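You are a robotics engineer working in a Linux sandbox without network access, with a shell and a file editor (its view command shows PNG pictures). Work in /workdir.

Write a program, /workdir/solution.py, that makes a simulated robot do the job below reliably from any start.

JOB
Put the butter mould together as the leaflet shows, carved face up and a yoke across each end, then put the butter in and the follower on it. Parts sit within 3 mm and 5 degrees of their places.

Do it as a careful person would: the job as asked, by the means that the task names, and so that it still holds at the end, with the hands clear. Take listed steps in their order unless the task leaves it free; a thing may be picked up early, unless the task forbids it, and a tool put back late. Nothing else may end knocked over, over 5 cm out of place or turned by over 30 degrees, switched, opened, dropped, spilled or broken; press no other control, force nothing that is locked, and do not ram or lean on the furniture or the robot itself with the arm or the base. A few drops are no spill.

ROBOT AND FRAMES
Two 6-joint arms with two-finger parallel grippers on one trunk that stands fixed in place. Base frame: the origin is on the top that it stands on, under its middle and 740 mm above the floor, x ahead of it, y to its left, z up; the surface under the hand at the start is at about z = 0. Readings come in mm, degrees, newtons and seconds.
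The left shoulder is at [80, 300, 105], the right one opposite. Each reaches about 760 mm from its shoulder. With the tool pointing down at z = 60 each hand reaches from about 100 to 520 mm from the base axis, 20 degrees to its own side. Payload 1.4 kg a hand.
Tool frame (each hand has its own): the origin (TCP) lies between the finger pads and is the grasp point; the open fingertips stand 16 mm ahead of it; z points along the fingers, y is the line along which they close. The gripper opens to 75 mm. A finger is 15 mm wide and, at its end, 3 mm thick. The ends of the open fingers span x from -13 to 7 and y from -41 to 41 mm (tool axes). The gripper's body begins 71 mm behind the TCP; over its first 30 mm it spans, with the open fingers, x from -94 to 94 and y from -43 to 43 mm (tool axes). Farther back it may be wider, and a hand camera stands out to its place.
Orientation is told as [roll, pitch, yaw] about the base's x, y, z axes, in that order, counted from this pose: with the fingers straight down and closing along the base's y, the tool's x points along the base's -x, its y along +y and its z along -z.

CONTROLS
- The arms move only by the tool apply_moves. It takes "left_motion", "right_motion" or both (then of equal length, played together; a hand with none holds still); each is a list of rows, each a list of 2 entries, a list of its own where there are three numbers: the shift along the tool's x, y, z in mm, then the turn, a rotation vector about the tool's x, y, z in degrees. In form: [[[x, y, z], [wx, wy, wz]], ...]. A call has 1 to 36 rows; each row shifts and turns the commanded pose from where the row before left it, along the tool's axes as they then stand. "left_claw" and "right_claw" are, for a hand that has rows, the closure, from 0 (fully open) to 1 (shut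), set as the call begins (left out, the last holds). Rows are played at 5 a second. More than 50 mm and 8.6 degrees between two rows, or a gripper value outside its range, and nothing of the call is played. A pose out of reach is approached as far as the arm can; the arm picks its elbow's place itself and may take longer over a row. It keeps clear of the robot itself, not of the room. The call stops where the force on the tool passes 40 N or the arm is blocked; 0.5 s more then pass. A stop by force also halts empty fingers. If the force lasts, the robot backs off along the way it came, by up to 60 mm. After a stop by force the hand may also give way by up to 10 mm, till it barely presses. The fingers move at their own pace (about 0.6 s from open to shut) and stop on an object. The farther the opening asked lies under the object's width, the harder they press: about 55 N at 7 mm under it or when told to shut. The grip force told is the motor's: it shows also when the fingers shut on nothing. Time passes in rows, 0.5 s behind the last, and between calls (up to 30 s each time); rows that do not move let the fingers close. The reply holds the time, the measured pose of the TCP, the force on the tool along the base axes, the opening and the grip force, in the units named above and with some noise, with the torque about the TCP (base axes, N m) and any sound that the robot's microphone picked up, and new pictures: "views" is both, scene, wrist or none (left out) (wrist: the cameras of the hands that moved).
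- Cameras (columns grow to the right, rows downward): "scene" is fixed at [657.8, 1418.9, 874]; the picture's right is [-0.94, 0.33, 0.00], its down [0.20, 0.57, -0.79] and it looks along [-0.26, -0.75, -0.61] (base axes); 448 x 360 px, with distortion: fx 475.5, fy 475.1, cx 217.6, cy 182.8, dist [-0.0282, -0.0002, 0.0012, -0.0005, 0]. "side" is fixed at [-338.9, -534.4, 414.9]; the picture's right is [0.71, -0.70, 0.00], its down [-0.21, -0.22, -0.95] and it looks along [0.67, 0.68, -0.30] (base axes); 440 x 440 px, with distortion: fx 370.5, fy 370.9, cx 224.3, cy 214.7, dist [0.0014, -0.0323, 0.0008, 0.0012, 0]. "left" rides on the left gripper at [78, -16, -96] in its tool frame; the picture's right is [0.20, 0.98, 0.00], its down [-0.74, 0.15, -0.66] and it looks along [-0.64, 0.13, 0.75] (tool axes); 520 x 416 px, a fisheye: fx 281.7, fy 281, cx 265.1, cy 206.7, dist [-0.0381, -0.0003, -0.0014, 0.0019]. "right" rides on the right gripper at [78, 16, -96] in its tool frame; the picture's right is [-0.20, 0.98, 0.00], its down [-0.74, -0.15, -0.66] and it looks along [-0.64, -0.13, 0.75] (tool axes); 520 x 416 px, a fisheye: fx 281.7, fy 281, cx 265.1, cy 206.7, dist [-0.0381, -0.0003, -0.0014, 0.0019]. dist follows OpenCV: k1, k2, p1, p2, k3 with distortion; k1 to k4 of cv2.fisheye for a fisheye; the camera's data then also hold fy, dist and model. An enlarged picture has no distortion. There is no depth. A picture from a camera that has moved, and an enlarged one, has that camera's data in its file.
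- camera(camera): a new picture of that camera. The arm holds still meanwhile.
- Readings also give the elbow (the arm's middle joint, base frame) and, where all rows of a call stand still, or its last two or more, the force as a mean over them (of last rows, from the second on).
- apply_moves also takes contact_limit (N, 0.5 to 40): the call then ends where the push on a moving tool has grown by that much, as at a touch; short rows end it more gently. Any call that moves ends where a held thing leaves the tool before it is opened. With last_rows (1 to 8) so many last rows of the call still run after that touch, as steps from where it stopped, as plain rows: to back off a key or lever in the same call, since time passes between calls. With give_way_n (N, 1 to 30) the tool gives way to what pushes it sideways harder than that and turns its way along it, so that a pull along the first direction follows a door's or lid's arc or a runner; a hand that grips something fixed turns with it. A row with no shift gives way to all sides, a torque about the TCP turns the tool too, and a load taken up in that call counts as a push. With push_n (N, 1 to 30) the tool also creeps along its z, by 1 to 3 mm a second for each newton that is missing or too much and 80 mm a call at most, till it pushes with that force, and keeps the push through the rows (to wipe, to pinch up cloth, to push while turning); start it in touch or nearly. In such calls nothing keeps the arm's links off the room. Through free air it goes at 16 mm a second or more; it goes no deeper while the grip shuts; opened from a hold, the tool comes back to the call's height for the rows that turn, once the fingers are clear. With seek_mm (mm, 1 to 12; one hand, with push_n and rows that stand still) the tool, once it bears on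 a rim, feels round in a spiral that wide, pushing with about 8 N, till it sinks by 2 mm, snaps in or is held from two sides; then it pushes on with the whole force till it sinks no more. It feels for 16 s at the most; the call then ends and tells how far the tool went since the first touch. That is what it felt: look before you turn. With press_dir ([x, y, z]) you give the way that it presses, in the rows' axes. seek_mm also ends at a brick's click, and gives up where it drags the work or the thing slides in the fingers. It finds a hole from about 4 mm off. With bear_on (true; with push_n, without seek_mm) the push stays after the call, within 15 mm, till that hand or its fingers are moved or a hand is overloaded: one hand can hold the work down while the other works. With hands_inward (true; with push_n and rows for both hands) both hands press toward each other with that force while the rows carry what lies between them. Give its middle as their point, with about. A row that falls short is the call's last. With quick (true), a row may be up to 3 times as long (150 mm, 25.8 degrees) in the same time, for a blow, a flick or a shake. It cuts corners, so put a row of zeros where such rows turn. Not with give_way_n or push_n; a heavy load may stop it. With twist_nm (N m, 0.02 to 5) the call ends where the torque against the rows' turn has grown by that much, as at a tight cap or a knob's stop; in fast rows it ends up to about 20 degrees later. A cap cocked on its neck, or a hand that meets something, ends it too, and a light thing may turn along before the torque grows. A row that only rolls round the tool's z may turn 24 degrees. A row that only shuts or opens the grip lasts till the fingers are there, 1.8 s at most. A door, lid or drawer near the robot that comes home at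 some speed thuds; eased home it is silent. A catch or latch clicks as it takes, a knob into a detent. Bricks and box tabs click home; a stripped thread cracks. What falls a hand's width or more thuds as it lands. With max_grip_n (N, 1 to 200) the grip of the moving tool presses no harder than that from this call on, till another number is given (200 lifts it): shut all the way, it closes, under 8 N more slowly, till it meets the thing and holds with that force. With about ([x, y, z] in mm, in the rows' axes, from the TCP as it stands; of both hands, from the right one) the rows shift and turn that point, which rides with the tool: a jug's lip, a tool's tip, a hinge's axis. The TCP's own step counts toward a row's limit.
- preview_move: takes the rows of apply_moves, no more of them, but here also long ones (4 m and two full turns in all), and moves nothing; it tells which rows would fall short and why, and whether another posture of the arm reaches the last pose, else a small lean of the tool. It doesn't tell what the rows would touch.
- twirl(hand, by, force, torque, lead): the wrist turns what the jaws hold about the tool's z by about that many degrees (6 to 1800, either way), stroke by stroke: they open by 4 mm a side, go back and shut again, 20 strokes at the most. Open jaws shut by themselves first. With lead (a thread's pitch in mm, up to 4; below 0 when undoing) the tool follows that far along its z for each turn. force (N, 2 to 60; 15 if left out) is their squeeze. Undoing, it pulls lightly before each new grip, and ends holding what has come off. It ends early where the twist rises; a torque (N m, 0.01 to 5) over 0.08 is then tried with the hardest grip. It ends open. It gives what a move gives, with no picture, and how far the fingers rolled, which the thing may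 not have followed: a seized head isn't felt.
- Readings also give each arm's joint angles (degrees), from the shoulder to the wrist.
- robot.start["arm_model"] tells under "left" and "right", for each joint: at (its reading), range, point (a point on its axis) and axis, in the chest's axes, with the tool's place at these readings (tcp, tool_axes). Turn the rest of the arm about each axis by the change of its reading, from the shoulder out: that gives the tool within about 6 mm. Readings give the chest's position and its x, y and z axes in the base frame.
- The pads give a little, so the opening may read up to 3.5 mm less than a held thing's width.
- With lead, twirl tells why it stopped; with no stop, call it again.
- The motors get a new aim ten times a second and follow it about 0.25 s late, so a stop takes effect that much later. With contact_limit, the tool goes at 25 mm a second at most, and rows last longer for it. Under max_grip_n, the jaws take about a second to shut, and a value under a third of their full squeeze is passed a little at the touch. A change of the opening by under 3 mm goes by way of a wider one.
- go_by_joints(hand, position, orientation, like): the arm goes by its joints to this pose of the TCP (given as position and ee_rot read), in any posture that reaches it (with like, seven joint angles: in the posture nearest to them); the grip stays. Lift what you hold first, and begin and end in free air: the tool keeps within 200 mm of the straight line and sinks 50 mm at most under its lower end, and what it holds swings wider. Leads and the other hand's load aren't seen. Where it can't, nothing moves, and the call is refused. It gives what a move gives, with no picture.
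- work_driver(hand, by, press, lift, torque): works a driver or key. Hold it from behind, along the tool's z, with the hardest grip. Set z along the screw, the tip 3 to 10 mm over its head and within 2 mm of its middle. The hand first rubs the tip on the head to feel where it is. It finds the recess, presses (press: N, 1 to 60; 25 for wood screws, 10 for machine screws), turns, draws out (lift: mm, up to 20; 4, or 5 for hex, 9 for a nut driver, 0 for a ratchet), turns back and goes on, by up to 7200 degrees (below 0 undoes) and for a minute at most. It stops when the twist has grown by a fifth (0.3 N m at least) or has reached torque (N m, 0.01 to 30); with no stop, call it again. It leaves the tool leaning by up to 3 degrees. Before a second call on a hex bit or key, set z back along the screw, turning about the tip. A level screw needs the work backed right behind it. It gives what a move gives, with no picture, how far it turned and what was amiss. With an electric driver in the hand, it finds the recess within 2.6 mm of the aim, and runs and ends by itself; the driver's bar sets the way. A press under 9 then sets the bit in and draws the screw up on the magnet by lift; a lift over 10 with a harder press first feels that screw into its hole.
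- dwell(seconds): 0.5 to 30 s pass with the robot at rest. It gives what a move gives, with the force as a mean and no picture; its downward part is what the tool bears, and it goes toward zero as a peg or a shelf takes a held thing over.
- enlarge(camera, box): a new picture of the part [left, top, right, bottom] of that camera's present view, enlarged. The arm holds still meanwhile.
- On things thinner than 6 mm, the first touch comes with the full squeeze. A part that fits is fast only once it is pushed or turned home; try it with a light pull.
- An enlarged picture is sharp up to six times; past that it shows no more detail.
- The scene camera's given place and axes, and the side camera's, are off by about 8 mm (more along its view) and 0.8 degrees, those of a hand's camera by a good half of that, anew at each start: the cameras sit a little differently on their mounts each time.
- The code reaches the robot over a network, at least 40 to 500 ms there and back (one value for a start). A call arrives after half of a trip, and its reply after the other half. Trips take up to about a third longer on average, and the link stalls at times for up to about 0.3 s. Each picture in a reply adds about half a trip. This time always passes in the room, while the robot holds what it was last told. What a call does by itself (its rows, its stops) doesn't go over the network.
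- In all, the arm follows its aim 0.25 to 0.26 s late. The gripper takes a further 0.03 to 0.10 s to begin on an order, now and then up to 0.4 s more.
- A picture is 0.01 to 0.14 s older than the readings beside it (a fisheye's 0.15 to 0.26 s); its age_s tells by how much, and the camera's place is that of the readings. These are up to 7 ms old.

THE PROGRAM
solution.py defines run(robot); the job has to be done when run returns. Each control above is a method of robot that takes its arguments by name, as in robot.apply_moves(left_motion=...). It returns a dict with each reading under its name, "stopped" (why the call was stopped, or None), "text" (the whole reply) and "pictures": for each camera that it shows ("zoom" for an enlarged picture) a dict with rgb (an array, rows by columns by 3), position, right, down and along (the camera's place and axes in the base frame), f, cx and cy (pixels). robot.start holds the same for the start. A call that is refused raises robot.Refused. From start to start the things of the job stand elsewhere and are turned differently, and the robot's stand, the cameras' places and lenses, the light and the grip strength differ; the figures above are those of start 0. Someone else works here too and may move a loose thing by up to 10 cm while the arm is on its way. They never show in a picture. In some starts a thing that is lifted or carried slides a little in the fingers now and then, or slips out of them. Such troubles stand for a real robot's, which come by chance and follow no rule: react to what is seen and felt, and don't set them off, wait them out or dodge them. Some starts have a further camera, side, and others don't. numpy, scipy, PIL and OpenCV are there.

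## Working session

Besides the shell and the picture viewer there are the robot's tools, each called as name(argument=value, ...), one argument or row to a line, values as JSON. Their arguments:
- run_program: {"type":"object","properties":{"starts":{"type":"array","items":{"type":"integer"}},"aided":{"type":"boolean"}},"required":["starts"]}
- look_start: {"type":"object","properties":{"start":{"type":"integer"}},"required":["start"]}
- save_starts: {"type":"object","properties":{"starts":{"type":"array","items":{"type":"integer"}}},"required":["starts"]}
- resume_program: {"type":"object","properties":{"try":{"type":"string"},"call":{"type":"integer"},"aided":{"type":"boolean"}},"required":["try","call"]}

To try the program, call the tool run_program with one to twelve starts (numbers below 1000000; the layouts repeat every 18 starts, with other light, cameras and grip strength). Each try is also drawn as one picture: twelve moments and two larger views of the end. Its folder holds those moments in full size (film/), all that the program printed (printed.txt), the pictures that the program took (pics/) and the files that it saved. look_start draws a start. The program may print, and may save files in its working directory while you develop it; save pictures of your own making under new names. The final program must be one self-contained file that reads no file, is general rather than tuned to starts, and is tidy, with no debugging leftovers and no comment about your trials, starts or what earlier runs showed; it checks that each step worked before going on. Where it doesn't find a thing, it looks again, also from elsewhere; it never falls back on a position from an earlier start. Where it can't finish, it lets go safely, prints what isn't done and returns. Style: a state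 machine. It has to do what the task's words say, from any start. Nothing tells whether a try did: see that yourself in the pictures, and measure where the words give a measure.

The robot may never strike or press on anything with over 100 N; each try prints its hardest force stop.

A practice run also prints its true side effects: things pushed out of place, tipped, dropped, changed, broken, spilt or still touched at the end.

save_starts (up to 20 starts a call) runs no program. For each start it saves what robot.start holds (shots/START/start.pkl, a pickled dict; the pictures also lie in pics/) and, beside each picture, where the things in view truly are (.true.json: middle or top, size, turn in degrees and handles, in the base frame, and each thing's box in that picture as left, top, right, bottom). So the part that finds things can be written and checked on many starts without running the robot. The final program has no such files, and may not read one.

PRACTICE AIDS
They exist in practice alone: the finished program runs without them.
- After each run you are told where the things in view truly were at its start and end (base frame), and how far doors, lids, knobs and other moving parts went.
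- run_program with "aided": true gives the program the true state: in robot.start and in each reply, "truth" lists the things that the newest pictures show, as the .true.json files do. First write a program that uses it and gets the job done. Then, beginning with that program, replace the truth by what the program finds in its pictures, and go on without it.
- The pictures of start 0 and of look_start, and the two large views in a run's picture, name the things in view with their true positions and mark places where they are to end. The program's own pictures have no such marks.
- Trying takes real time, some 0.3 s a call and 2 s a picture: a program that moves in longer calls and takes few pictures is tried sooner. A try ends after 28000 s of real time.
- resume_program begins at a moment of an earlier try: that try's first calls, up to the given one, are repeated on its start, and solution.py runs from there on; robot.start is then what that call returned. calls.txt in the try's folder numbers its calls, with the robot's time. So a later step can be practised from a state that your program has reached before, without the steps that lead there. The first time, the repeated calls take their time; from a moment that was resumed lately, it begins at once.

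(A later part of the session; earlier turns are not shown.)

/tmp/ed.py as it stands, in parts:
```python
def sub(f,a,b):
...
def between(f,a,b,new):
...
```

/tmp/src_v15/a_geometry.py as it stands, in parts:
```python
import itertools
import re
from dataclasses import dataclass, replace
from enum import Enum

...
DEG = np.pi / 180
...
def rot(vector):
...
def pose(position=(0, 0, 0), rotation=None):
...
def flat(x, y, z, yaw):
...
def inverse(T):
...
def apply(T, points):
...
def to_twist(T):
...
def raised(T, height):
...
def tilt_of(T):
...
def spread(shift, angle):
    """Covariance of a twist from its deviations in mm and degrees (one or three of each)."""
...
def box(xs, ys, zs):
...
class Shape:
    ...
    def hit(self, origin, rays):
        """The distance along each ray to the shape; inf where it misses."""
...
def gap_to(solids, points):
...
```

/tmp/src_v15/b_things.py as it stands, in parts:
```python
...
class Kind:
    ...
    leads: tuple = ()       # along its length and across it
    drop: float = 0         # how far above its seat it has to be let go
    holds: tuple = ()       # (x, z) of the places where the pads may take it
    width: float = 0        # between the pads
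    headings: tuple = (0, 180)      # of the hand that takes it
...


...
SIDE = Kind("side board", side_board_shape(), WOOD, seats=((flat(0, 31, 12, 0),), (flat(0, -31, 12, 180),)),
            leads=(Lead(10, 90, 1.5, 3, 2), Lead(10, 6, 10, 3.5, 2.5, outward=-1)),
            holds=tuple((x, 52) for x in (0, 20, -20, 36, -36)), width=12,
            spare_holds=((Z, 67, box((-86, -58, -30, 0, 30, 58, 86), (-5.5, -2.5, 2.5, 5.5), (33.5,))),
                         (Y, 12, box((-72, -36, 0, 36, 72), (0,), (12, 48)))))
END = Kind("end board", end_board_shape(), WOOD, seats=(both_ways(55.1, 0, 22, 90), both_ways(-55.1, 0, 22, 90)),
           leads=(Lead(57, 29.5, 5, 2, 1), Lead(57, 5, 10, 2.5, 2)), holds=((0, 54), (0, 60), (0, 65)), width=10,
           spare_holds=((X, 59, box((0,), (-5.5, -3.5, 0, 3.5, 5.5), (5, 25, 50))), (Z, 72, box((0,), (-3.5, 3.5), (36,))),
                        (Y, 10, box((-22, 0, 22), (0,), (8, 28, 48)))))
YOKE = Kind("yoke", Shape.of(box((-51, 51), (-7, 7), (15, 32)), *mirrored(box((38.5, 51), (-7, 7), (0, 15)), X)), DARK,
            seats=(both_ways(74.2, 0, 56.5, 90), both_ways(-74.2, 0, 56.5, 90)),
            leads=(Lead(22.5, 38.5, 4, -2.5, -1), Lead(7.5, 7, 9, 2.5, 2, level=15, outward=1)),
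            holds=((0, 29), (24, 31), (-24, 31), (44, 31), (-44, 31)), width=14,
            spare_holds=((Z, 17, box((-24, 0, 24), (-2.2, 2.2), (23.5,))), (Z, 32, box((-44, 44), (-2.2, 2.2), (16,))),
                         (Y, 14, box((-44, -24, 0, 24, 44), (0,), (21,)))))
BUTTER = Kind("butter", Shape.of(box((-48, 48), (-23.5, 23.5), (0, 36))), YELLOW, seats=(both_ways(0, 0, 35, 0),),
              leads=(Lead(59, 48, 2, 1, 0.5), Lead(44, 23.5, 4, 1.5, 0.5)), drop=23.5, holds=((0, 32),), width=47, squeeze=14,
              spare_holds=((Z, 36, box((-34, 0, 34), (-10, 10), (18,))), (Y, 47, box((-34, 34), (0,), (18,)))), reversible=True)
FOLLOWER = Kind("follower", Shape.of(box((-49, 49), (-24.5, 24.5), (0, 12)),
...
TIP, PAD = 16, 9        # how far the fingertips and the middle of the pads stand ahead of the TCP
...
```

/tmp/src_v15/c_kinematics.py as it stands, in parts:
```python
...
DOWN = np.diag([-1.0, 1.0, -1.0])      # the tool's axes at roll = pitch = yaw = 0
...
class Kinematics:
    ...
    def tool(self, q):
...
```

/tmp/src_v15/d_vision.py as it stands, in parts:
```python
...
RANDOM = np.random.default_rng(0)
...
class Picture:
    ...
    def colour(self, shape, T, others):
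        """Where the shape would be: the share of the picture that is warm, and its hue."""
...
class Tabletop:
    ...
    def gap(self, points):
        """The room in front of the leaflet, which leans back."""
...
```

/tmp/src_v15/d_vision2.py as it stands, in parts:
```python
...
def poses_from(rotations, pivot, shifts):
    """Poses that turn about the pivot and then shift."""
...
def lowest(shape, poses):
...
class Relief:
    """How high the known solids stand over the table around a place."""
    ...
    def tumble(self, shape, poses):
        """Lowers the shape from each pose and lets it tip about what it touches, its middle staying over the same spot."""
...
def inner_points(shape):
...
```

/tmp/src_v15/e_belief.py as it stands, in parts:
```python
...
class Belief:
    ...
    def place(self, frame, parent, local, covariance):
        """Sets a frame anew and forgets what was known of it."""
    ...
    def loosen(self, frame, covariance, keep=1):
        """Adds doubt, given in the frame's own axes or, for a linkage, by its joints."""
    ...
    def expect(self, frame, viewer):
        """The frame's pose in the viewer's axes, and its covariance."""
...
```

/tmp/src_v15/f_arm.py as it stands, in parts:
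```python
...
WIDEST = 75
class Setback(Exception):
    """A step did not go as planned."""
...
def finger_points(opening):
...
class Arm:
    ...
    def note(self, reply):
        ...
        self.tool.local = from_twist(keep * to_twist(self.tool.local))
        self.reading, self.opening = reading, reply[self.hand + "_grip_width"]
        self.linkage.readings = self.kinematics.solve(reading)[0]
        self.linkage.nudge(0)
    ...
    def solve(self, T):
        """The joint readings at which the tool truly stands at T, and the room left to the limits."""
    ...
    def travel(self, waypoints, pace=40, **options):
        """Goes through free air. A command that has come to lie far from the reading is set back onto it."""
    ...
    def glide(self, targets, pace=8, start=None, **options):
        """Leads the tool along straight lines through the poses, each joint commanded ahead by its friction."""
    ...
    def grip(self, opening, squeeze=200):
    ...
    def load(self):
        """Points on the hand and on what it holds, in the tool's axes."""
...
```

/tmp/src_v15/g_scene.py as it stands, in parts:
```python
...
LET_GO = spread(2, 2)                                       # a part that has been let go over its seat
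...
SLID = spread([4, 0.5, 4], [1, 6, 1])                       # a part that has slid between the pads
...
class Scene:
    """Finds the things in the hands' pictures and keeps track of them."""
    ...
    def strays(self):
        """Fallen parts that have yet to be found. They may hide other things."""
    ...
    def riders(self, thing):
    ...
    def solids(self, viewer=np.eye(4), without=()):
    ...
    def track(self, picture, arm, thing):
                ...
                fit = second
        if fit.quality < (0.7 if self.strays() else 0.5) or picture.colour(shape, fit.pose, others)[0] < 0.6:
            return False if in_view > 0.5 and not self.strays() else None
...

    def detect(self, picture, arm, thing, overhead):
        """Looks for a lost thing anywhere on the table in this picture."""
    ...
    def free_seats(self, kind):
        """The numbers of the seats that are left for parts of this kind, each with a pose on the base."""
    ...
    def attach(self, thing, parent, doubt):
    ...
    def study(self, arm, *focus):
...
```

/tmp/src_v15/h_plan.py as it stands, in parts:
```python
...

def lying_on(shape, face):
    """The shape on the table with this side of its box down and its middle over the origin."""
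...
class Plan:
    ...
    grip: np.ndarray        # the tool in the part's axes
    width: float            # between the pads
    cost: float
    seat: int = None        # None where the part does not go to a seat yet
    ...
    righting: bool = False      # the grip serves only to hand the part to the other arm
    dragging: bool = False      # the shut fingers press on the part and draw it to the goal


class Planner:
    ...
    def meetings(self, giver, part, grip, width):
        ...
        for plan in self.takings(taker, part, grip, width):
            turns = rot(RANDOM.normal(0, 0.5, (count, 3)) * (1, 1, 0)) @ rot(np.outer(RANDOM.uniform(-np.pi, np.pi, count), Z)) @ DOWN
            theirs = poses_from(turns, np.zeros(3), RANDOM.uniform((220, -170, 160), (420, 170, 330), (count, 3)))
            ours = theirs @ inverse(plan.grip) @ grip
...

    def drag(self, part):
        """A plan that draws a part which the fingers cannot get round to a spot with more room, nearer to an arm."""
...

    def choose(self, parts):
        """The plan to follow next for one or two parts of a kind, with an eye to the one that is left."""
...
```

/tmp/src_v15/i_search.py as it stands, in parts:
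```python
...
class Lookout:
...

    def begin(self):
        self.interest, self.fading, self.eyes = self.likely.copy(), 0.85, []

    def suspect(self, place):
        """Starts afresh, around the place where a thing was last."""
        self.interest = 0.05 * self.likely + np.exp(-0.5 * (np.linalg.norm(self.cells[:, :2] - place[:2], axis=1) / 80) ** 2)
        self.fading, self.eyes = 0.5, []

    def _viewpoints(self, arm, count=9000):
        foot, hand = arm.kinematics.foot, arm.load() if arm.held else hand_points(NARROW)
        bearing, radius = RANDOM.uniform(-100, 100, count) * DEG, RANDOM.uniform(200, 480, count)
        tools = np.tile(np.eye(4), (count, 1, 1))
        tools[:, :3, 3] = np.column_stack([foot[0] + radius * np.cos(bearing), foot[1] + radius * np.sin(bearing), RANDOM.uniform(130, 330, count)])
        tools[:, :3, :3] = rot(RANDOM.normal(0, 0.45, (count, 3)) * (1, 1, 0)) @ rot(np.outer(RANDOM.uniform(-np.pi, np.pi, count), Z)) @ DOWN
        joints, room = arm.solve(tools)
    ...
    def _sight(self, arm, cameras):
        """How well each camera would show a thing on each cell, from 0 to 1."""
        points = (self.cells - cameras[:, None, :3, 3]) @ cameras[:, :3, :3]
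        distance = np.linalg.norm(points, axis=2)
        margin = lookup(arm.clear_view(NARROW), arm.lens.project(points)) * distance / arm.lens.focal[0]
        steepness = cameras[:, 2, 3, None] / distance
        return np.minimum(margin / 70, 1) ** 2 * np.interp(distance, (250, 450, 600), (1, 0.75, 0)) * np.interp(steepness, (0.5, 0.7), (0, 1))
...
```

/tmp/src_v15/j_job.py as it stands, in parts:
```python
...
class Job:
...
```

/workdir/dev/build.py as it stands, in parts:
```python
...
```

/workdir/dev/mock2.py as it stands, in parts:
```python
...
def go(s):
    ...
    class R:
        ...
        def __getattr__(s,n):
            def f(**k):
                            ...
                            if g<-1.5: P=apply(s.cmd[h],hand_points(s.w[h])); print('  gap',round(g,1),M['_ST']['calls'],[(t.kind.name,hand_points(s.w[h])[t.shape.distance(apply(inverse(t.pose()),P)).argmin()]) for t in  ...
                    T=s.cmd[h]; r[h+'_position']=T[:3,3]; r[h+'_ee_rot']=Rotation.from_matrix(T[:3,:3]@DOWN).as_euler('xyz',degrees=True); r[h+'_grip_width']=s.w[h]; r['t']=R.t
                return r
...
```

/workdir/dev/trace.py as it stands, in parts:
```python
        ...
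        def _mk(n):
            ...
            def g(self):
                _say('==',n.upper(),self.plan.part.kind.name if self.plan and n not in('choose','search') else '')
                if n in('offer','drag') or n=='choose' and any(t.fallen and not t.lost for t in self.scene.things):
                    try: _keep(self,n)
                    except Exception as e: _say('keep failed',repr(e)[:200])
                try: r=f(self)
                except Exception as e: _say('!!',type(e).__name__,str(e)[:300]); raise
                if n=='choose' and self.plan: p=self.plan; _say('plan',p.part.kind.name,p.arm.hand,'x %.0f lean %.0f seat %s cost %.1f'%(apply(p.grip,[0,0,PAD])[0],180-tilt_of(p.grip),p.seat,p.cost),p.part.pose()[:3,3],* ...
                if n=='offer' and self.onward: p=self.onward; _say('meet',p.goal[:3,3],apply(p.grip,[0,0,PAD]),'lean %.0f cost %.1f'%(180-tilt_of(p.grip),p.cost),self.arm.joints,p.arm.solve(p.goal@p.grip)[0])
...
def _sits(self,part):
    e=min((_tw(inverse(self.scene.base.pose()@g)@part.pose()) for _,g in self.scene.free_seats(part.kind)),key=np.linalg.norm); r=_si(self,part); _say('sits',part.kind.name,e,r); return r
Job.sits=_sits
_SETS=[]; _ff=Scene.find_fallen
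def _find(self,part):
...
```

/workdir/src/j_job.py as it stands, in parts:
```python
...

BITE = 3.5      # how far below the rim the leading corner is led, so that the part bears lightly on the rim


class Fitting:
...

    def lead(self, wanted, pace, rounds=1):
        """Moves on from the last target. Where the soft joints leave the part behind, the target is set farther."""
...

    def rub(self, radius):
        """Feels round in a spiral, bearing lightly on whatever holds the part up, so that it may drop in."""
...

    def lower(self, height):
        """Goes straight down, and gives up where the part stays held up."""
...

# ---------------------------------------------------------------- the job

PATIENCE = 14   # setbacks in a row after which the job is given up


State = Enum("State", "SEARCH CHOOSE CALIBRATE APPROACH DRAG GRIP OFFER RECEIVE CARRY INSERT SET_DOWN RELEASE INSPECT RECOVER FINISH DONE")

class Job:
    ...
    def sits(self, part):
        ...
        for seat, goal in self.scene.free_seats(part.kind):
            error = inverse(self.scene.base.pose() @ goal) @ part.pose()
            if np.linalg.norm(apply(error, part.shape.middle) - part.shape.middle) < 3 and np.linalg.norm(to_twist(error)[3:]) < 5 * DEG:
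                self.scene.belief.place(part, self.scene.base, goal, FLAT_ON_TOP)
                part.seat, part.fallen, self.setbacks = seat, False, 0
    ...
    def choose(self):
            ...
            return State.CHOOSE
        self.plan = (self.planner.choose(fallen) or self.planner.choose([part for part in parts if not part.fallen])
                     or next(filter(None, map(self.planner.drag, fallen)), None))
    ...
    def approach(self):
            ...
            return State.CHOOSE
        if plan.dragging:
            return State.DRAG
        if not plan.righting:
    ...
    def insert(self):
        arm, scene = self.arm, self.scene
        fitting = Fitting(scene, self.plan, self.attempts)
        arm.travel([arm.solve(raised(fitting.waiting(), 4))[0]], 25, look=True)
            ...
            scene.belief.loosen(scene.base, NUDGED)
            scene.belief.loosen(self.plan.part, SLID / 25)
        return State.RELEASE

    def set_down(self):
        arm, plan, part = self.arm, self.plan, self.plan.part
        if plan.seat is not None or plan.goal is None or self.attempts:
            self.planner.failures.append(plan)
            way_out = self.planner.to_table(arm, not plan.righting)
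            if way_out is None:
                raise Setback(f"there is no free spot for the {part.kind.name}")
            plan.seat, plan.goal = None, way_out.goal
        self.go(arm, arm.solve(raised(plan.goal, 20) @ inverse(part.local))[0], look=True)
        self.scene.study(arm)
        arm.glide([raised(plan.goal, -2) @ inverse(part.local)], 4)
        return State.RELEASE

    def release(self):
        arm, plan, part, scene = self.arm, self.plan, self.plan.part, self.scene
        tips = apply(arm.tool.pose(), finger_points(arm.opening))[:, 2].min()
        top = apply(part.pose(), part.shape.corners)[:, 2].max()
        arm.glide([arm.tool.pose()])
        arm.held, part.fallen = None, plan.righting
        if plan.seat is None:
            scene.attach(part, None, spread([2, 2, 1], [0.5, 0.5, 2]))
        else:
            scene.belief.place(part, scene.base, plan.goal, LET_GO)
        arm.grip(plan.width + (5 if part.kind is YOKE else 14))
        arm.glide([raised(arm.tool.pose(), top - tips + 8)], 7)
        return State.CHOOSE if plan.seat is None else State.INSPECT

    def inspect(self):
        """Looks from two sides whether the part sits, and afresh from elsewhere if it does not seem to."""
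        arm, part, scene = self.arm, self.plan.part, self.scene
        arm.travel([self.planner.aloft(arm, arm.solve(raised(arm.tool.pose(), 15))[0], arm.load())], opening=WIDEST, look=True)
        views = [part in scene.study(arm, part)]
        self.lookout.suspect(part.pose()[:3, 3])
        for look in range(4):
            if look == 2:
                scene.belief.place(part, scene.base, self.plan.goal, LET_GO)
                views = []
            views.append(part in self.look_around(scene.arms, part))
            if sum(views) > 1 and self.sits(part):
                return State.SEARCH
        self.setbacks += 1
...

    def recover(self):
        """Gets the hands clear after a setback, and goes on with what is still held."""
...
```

```bash
cd /workdir; cat > /tmp/e16.py <<'EOF'
import sys; sys.path.insert(0,'/tmp')
from ed import *
sub('src/a_geometry.py','import re\nfrom dataclasses','import re\nfrom contextlib import suppress\nfrom dataclasses')
# things
sub('src/b_things.py','''    drop: float = 0         # how far above its seat it has to be let go
''','''    drop: float = 0         # how far above its seat it has to be let go
    slack: float = 3.3      # how far off its corners may seem to be when it sits
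''')
sub('src/b_things.py','''drop=23.5, holds=((0, 32),), width=47, squeeze=14,
              spare_holds''','''drop=23.5, slack=10,
              holds=((0, 32),), width=47, squeeze=20,
              spare_holds''')
# arm
sub('src/f_arm.py','''        self.reading, self.opening = reading, reply[self.hand + "_grip_width"]
''','''        self.reading, self.opening, self.bearing = reading, reply[self.hand + "_grip_width"], reply[self.hand + "_contact_force"][2]
''')
# scene
sub('src/g_scene.py','''        if fit.quality < (0.7 if self.strays() else 0.5) or picture.colour(shape, fit.pose, others)[0] < 0.6:''',
'''        if fit.quality < (0.7 if self.strays() else 0.5) or thing is not arm.held and picture.colour(shape, fit.pose, others)[0] < 0.6:''')
sub('src/g_scene.py','''    def detect(self, picture''','''    def splay(self, arm):
        """By how many degrees the side boards lean apart."""
        picture, total = arm.picture(), 0
        for board in (rider for rider in self.riders(self.base) if rider.kind is SIDE):
            expected, covariance = self.belief.expect(board, arm.camera)
            fit = picture.fit(board.shape, expected, covariance + spread(0.3, [4, 0, 0]), self.solids(arm.camera.pose(), [board]))
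            if fit and fit.quality > 0.5:
                total -= to_twist(inverse(expected) @ fit.pose)[3] / DEG
        return total

    def misfit(self, part, goal):
        """How far a corner of the part lies from where it would with the part at this goal on the base."""
        return np.linalg.norm(apply(part.pose() - self.base.pose() @ goal, part.shape.corners), axis=1).max()

    def detect(self, picture''')
# planner
sub('src/h_plan.py','''def lying_on(shape, face):''','''def downward(count, lean):
    """Random orientations of a tool that points down, leaning by about so many degrees."""
    return rot(RANDOM.normal(0, lean * DEG, (count, 3)) * (1, 1, 0)) @ rot(np.outer(RANDOM.uniform(-np.pi, np.pi, count), Z)) @ DOWN


def lying_on(shape, face):''')
sub('src/h_plan.py','''            turns = rot(RANDOM.normal(0, 0.5, (count, 3)) * (1, 1, 0)) @ rot(np.outer(RANDOM.uniform(-np.pi, np.pi, count), Z)) @ DOWN
            theirs = poses_from(turns, np.zeros(3),''','''            theirs = poses_from(downward(count, 29), np.zeros(3),''')
between('src/h_plan.py','    def drag(self, part):','    def choose(self, parts):','''    def pressing(self, part, spot, start, end):
        """A plan that sets the shut fingertips on a spot over the part at the start, with room to follow it to the end."""
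        others, tools = self.scene.solids(without=[part]), poses_from(downward(600, 17), TIP * Z, spot - TIP * Z)
        moved, options = end @ inverse(start) @ tools, []
        for arm in self.scene.arms:
            costs = (self.strain(arm, tools, 40) + self.strain(arm, moved, 32) + 20 * (1 + tools[:, 2, 2])
                     + np.abs(arm.solve(tools)[0] - arm.joints).max(1) / 30)
            options += [Plan(arm, part, inverse(start) @ tool, 0, cost, goal=end, opening=0) for tool, cost in zip(tools, costs)]
        return next((plan for plan in sorted(options, key=lambda plan: plan.cost)[:40]
                     if plan.cost + sum(self.crowding(plan.arm, T @ plan.grip, 0, others, 3) for T in (start, end)) < np.inf), None)

    def tamping(self, part):
        """A plan that follows a part down into its seat, if it is one that falls the last of the way and lies over it."""
        seat, goal = min(self.scene.free_seats(part.kind), key=lambda entry: self.scene.misfit(part, entry[1]))
        end = self.scene.base.pose() @ goal
        if not part.kind.drop or np.linalg.norm(apply(part.pose() - end, part.shape.middle)[:2]) > 15:
            return None
        plan = self.pressing(part, apply(end, (part.shape.high[2] + 2) * Z), end, end)
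        return plan and replace(plan, seat=seat, goal=goal)

    def drag(self, part):
        """A plan that draws a part which the fingers cannot get round to a spot with more room, nearer to an arm."""
        shape, start, others, ends = part.shape, part.pose(), self.scene.solids(without=[part]), []
        points, middle = apply(start, shape.hull_points), apply(start, inner_points(shape).mean(0))
        relief, least = Relief(others, middle), np.clip(gap_to(others, points + 3 * Z), -1, 2) - 2
        for angle, length in itertools.product(range(0, 360, 20), (30, 60, 100)):
            shift = rot(Z * angle * DEG) @ X * length
            end = relief.tumble(shape, (pose(shift) @ start)[None])[0]
            outline = apply(end, shape.hull_points)
            if (min(gap_to(others, points + 3 * Z + share * shift) for share in np.linspace(0, 1, length // 3)) > least
                    and min(self.scene.table.gap(outline) + 10, self.stand_gap(outline) - 20) > 0):
                away = min(np.linalg.norm((middle + shift - arm.kinematics.foot)[:2]) for arm in self.scene.arms)
                ends.append((abs(away - 330) / 12 + length / 15 - min(gap_to(others, outline + 6 * Z), 25), end))
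        top = middle + (200 - shape.hit(apply(inverse(start), middle + 200 * Z), -start[2:3, :3])[0]) * Z
        fallback = None
        for _, end in sorted(ends, key=lambda entry: entry[0])[:12]:
            plan = self.pressing(part, top, start, pose(apply(end - start, shape.middle)) @ start)
            if plan and self.righting(part, end):
                return plan
            fallback = fallback or plan
        return fallback

''')
sub('src/h_plan.py','''    width: float            # between the pads
    cost''','''    width: float            # between the pads; zero where the shut fingers only press on the part
    cost''')
sub('src/h_plan.py','''    dragging: bool = False      # the shut fingers press on the part and draw it to the goal
''','')
# lookout
between('src/i_search.py','    def begin(self):','    def _viewpoints','''    def begin(self):
        self.spots, self.interest, self.fading, self.eyes = self.cells, self.likely.copy(), 0.85, []

    def suspect(self, place):
        """Starts afresh, around the place where a thing was last."""
        self.spots, self.fading, self.eyes = self.cells, 0.5, []
        self.interest = 0.05 * self.likely + np.exp(-0.5 * (np.linalg.norm(self.cells[:, :2] - place[:2], axis=1) / 80) ** 2)

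    def focus(self, part):
        """Starts afresh, with the corners of a part that is to be seen well."""
        self.spots, self.fading, self.eyes = np.vstack([self.cells, apply(part.pose(), box(*zip(part.shape.low, part.shape.high)))]), 0.5, []
        self.interest = np.r_[0.001 * self.likely, np.ones(8)]

''')
sub('src/i_search.py','''rot(RANDOM.normal(0, 0.45, (count, 3)) * (1, 1, 0)) @ rot(np.outer(RANDOM.uniform(-np.pi, np.pi, count), Z)) @ DOWN''','downward(count, 26)')
sub('src/i_search.py','''on each cell, from 0 to 1."""
        points = (self.cells -''','''on each spot, from 0 to 1."""
        points = (self.spots -''')
sub('src/i_search.py','steepness = cameras[:, 2, 3, None] / distance','steepness = (cameras[:, 2, 3, None] - self.spots[:, 2] + 15) / distance')
# fitting
between('src/j_job.py','    def lead(self, wanted','    def rub(','''    def lead(self, wanted, pace, rounds=1, bear=False):
        """Moves on from the last target. Where the soft joints leave the part behind, or it is to bear and does not, the target is set farther."""
        middle = apply(self.plan.part.local, self.leads[1].level * Z)
        for _ in range(rounds):
            start, self.target = self.target, pose(self.trim) @ wanted
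            self.arm.glide([self.target], pace, start)
            behind = (apply(wanted, middle) - apply(self.arm.tool.pose(), middle)) * (1, 1, 0)
            behind[2] = bear * np.interp(self.arm.bearing, (2, 4, 11, 14), (-2.5, 0, 0, 2))
            if np.linalg.norm(behind) < 0.9:
                return
            self.trim = np.clip(self.trim + 0.8 * behind, -6, 6)

''')
between('src/j_job.py','    def lower(self','\n\n# ---------------------------------------------------------------- the job','''    def held_up(self, level):
        excess = self.height() - max(level + 2.5, 1.3)
        return excess > 3.5 or excess > 0 and self.arm.bearing > 7

    def lower(self, height):
        """Goes straight down, and gives up where the part stays held up."""
        radii = [6, 4.5]
        for level in np.linspace(self.height(), height, 2 + int(abs(self.height() - height) / 9))[1:]:
            self.trim /= 2
            self.lead(self.aim(level), 3)
            while radii and self.held_up(level):
                self.rub(radii.pop())
                self.lead(self.aim(level), 3)
            if self.held_up(level) and self.height() > 3:
                raise Setback(f"the {self.plan.part.kind.name} did not go in")

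    def run(self):
        (along, across), kind = self.leads, self.plan.part.kind
        first, second, even = along.rim - BITE, across.rim - BITE, along.rim == across.rim
        tilted, rolled, push = (along.tilt, across.tilt), (0, across.tilt), even * along.push / 2
        self.lead(self.aim(first, (-along.back, -across.back), tilted), 3, 1 + 2 * even, bear=even)
        self.lead(self.aim(first, (along.push, -across.back), tilted), 1.5, 3)
        self.lead(self.aim(first, (along.push, -across.back), rolled), 1.5)
        self.lead(self.aim(second, (push, -across.back), rolled), 3, 3, bear=not kind.drop)
        self.lead(self.aim(second, (push, across.push), rolled), 1.5, 4)
        self.lead(self.aim(second, (push, across.push)), 2.5, 3)
        self.lead(self.aim(second - 2, (push, across.push / 2)), 2.5)
        if kind is END:
            self.lower(HALFWAY)
            self.scene.study(self.arm)
            if self.scene.splay(self.arm) > 3.5:
                raise Setback("the end board has missed a dado and pushes the side boards apart")
        self.lower(kind.drop or -2.5)
''')
sub('src/j_job.py','''bears lightly on the rim
''','''bears lightly on the rim
HALFWAY = 26    # the height at which an end board that has missed a dado shows it, and is not yet wedged
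''')
# job
sub('src/j_job.py','SET_DOWN RELEASE INSPECT','SET_DOWN RELEASE TAMP INSPECT')
sub('src/j_job.py','''            error = inverse(self.scene.base.pose() @ goal) @ part.pose()
            if np.linalg.norm(apply(error, part.shape.middle) - part.shape.middle) < 3 and np.linalg.norm(to_twist(error)[3:]) < 5 * DEG:
''','''            if self.scene.misfit(part, goal) < part.kind.slack:
''')
sub('src/j_job.py','''        self.plan = (self.planner.choose(fallen) or''','''        self.plan = next(filter(None, map(self.planner.tamping, fallen)), None)
        if self.plan:
            return State.TAMP
        self.plan = (self.planner.choose(fallen) or''')
sub('src/j_job.py','        if plan.dragging:\n','        if not plan.width:\n')
sub('src/j_job.py','''            scene.belief.loosen(self.plan.part, SLID / 25)
        return State.RELEASE
''','''            scene.belief.loosen(part, SLID / 25)
        arm.glide([arm.tool.pose()], look=True)
        if self.attempts < 3:
            self.check_hold()
            if scene.misfit(part, raised(self.plan.goal, part.kind.drop)) > part.kind.slack + 1.2:
                raise Setback(f"the {part.kind.name} is not in its seat yet")
        return State.RELEASE
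''')
sub('src/j_job.py','''        arm, scene = self.arm, self.scene
        fitting =''','''        """Fits the part into its seat, and looks whether it is there before the hand lets go."""
        arm, part, scene = self.arm, self.plan.part, self.scene
        fitting =''')
between('src/j_job.py','    def set_down(self):','    def recover(self):','''    def set_down(self):
        """Lays the part on a free spot or, where that fails again and again, lowers it right where it is."""
        arm, plan, part = self.arm, self.plan, self.plan.part
        if self.attempts > 6 or self.setbacks > PATIENCE + 1:
            plan.seat, plan.goal, plan.righting = None, raised(part.pose(), -lowest(part.shape, part.pose()[None])[0]), True
        else:
            if plan.seat is not None or plan.goal is None or self.attempts:
                self.planner.failures.append(plan)
                way_out = self.planner.to_table(arm, not plan.righting)
                if way_out is None:
                    raise Setback(f"there is no free spot for the {part.kind.name}")
                plan.seat, plan.goal = None, way_out.goal
            self.go(arm, arm.solve(raised(plan.goal, 20) @ inverse(part.local))[0], look=True)
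            self.scene.study(arm)
        with suppress(Setback):
            arm.glide([raised(plan.goal, -2) @ inverse(part.local)], 4, contact_limit=15)
        arm.glide([arm.tool.pose()])
        return State.RELEASE

    def release(self):
        arm, plan, part, scene = self.arm, self.plan, self.plan.part, self.scene
        tips = apply(arm.tool.pose(), finger_points(arm.opening))[:, 2].min()
        top = apply(part.pose(), part.shape.corners)[:, 2].max()
        arm.held, part.fallen = None, plan.righting or plan.seat is not None
        if plan.seat is None:
            scene.attach(part, None, spread([2, 2, 1], [0.5, 0.5, 2]))
        else:
            scene.belief.place(part, scene.base, plan.goal, LET_GO)
        arm.grip(plan.width + (5 if part.kind is YOKE else 14))
        arm.glide([raised(arm.tool.pose(), top - tips + 8)], 7)
        if plan.seat is None:
            return State.CHOOSE
        self.plan = self.planner.tamping(part) or plan
        return State.INSPECT if self.plan is plan else State.TAMP

    def tamp(self):
        """The butter falls the last of its way and may catch on the walls, so the shut fingertips follow it down."""
        arm, plan, scene = self.plan.arm, self.plan, self.scene
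        self.use(arm)
        self.go(arm, arm.solve(raised(scene.base.pose() @ plan.goal @ plan.grip, 40))[0], opening=0, look=True)
        scene.study(arm)
        down = scene.base.pose() @ plan.goal @ plan.grip
        with suppress(Setback):
            arm.glide([raised(down, 30), down, down], 5, contact_limit=20)
        arm.glide([raised(down, 30)])
        scene.belief.place(plan.part, scene.base, plan.goal, LET_GO)
        return State.INSPECT

    def inspect(self):
        """Looks from two sides whether the part sits, and afresh from elsewhere if it does not seem to."""
        arm, part, scene = self.arm, self.plan.part, self.scene
        arm.travel([self.planner.aloft(arm, arm.solve(raised(arm.tool.pose(), 15))[0], arm.load())], opening=WIDEST, look=True)
        views = [part in scene.study(arm, part)]
        self.lookout.focus(part)
        for look in range(4):
            if look == 2:
                scene.belief.place(part, scene.base, self.plan.goal, LET_GO)
                views = []
            views.append(part in self.look_around(scene.arms, part))
            if sum(views) > 1 and self.sits(part):
                return State.SEARCH
        self.setbacks += 1
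        print(f"inspect: the {part.kind.name} does not sit in its place")
        if not any(views):
            return self.missing(part, part.pose()[:3, 3])
        scene.attach(part, None, spread(1.5, 1.5))
        return State.SEARCH

''')
# trace
sub('dev/trace.py',"if p.dragging else","if not p.width else")
sub('dev/trace.py',"""                if n in('offer','drag') or n=='choose' and any(t.fallen and not t.lost for t in self.scene.things):
                    try: _keep(self,n)
                    except Exception as e: _say('keep failed',repr(e)[:200])
""","")
sub('dev/trace.py',"key=np.linalg.norm); r=_si(self,part); _say('sits',part.kind.name,e,r); return r","key=np.linalg.norm); m=min(self.scene.misfit(part,g) for _,g in self.scene.free_seats(part.kind)); r=_si(self,part); _say('sits',part.kind.name,e,'m%.1f'%m,r); return r")
sub('dev/trace.py',"_SETS=[];","""_sp=Scene.splay
def _splay(self,arm):
    _fits.clear(); r=_sp(self,arm); _say('  SPLAY %.1f'%r,*['q%.2f %s'%(f.quality,_tw(inverse(e)@f.pose)) for f,e in _fits if f]); return r
Scene.splay=_splay
_wrap(Scene,'misfit',lambda s,r,p,g:any(a.held is p for a in s.arms) and _say('  HELDFIT',p.kind.name,'m%.1f'%r,_tw(inverse(s.base.pose()@g)@p.pose())))
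_SETS=[];""")
EOF
python3 /tmp/e16.py && sed -i 's/M\[.Scene.\].study=study;/M["Scene"].splay=lambda *a:0; M["Scene"].study=study;/' dev/mock2.py && cd dev && time timeout 550 python3 mock2.py 3 7 2>&1 | tail -20
```

```text
  room -0.1 545
  room -0.1 545
  room -0.1 545
insert: the yoke is not in its seat yet
  room -0.1 566
  room -0.1 566
  room -0.1 566
insert: the yoke is not in its seat yet
  room -0.1 587
  room -0.1 587
  room -0.1 587
insert: the yoke is not in its seat yet
insert: the yoke is not in its seat yet
insert: the yoke is not in its seat yet
insert: the follower is not in its seat yet
insert: the follower is not in its seat yet
insert: the follower is not in its seat yet
The mould is together, with the butter and the follower in it.
real 13 s cpu 13 s calls 810 pics 4
7 sim time 1328 pics 139
real	0m29.559s
user	0m28.524s
sys	0m0.897s
```

```bash
cd /workdir; cat > /tmp/e17.py <<'EOF'
import sys; sys.path.insert(0,'/tmp')
from ed import *
sub('src/j_job.py','plan.seat, plan.goal, plan.righting = None, raised(part.pose(), -lowest(part.shape, part.pose()[None])[0]), True','plan.seat, plan.goal = None, raised(part.pose(), -lowest(part.shape, part.pose()[None])[0])')
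sub('src/j_job.py','None, plan.righting or plan.seat is not None','None, tilt_of(part.pose()) > 5 or part.pose()[2, 3] > 6')
sub('dev/mock2.py',"r['t']=R.t","r['t']=R.t; r[h+'_contact_force']=[0,0,5]")
EOF
python3 /tmp/e17.py
cat > dev/miss.py <<'EOF'

# ---- misplaces the first attempt at some parts on purpose
_seat0=Fitting.seat; _ins0=Job.insert; _ERR={}; _MR=[]
def _insert(self):
    if not _MR: _MR.append(np.random.default_rng(int(self.robot.start['pictures']['left']['rgb'].sum())))
    part,R=self.plan.part,_MR[0]; _ERR['now']=np.eye(4)
    if part not in _ERR:
        _ERR[part]=1; s=R.choice((-1,1),3)
        if part.kind is END: _ERR['now']=flat(R.uniform(1,3)*s[0],0,0,R.uniform(2.5,6)*s[1])
        if part.kind is BUTTER: _ERR['now']=flat(R.uniform(2.5,5)*s[0],0,0,0)
        if part.kind is YOKE and R.random()<.5: _ERR['now']=flat(0,R.uniform(0,3)*s[0],0,R.uniform(2,4)*s[1])
        _say('  MISS',_tw(_ERR['now']))
    try: return _ins0(self)
    finally: _ERR['now']=np.eye(4)
Job.insert=_insert
Fitting.seat=lambda self:_seat0(self)@_ERR.get('now',np.eye(4))
EOF
cd dev && time timeout 550 python3 mock2.py 3 7 2>&1 | grep -v room | tail -20; cd ..; python3 dev/build.py trace.py+miss.py
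```

```text
  gap -1.5 24 [('base', array([ -6., -24.,  16.]))]
insert: the print block is not in its seat yet
insert: the print block is not in its seat yet
insert: the print block is not in its seat yet
insert: the side board is not in its seat yet
insert: the side board is not in its seat yet
insert: the side board is not in its seat yet
insert: the side board is not in its seat yet
insert: the side board is not in its seat yet
insert: the side board is not in its seat yet
insert: the end board is not in its seat yet
insert: the end board is not in its seat yet
insert: the end board is not in its seat yet
insert: the end board is not in its seat yet
insert: the end board is not in its seat yet
insert: the end board is not in its seat yet
insert: the follower is not in its seat yet
The mould is together, with the butter and the follower in it.
real 11 s cpu 11 s calls 573 pics 4
7 sim time 1005 pics 115
2331 lines
real	0m24.502s
user	0m23.814s
sys	0m0.659s
```

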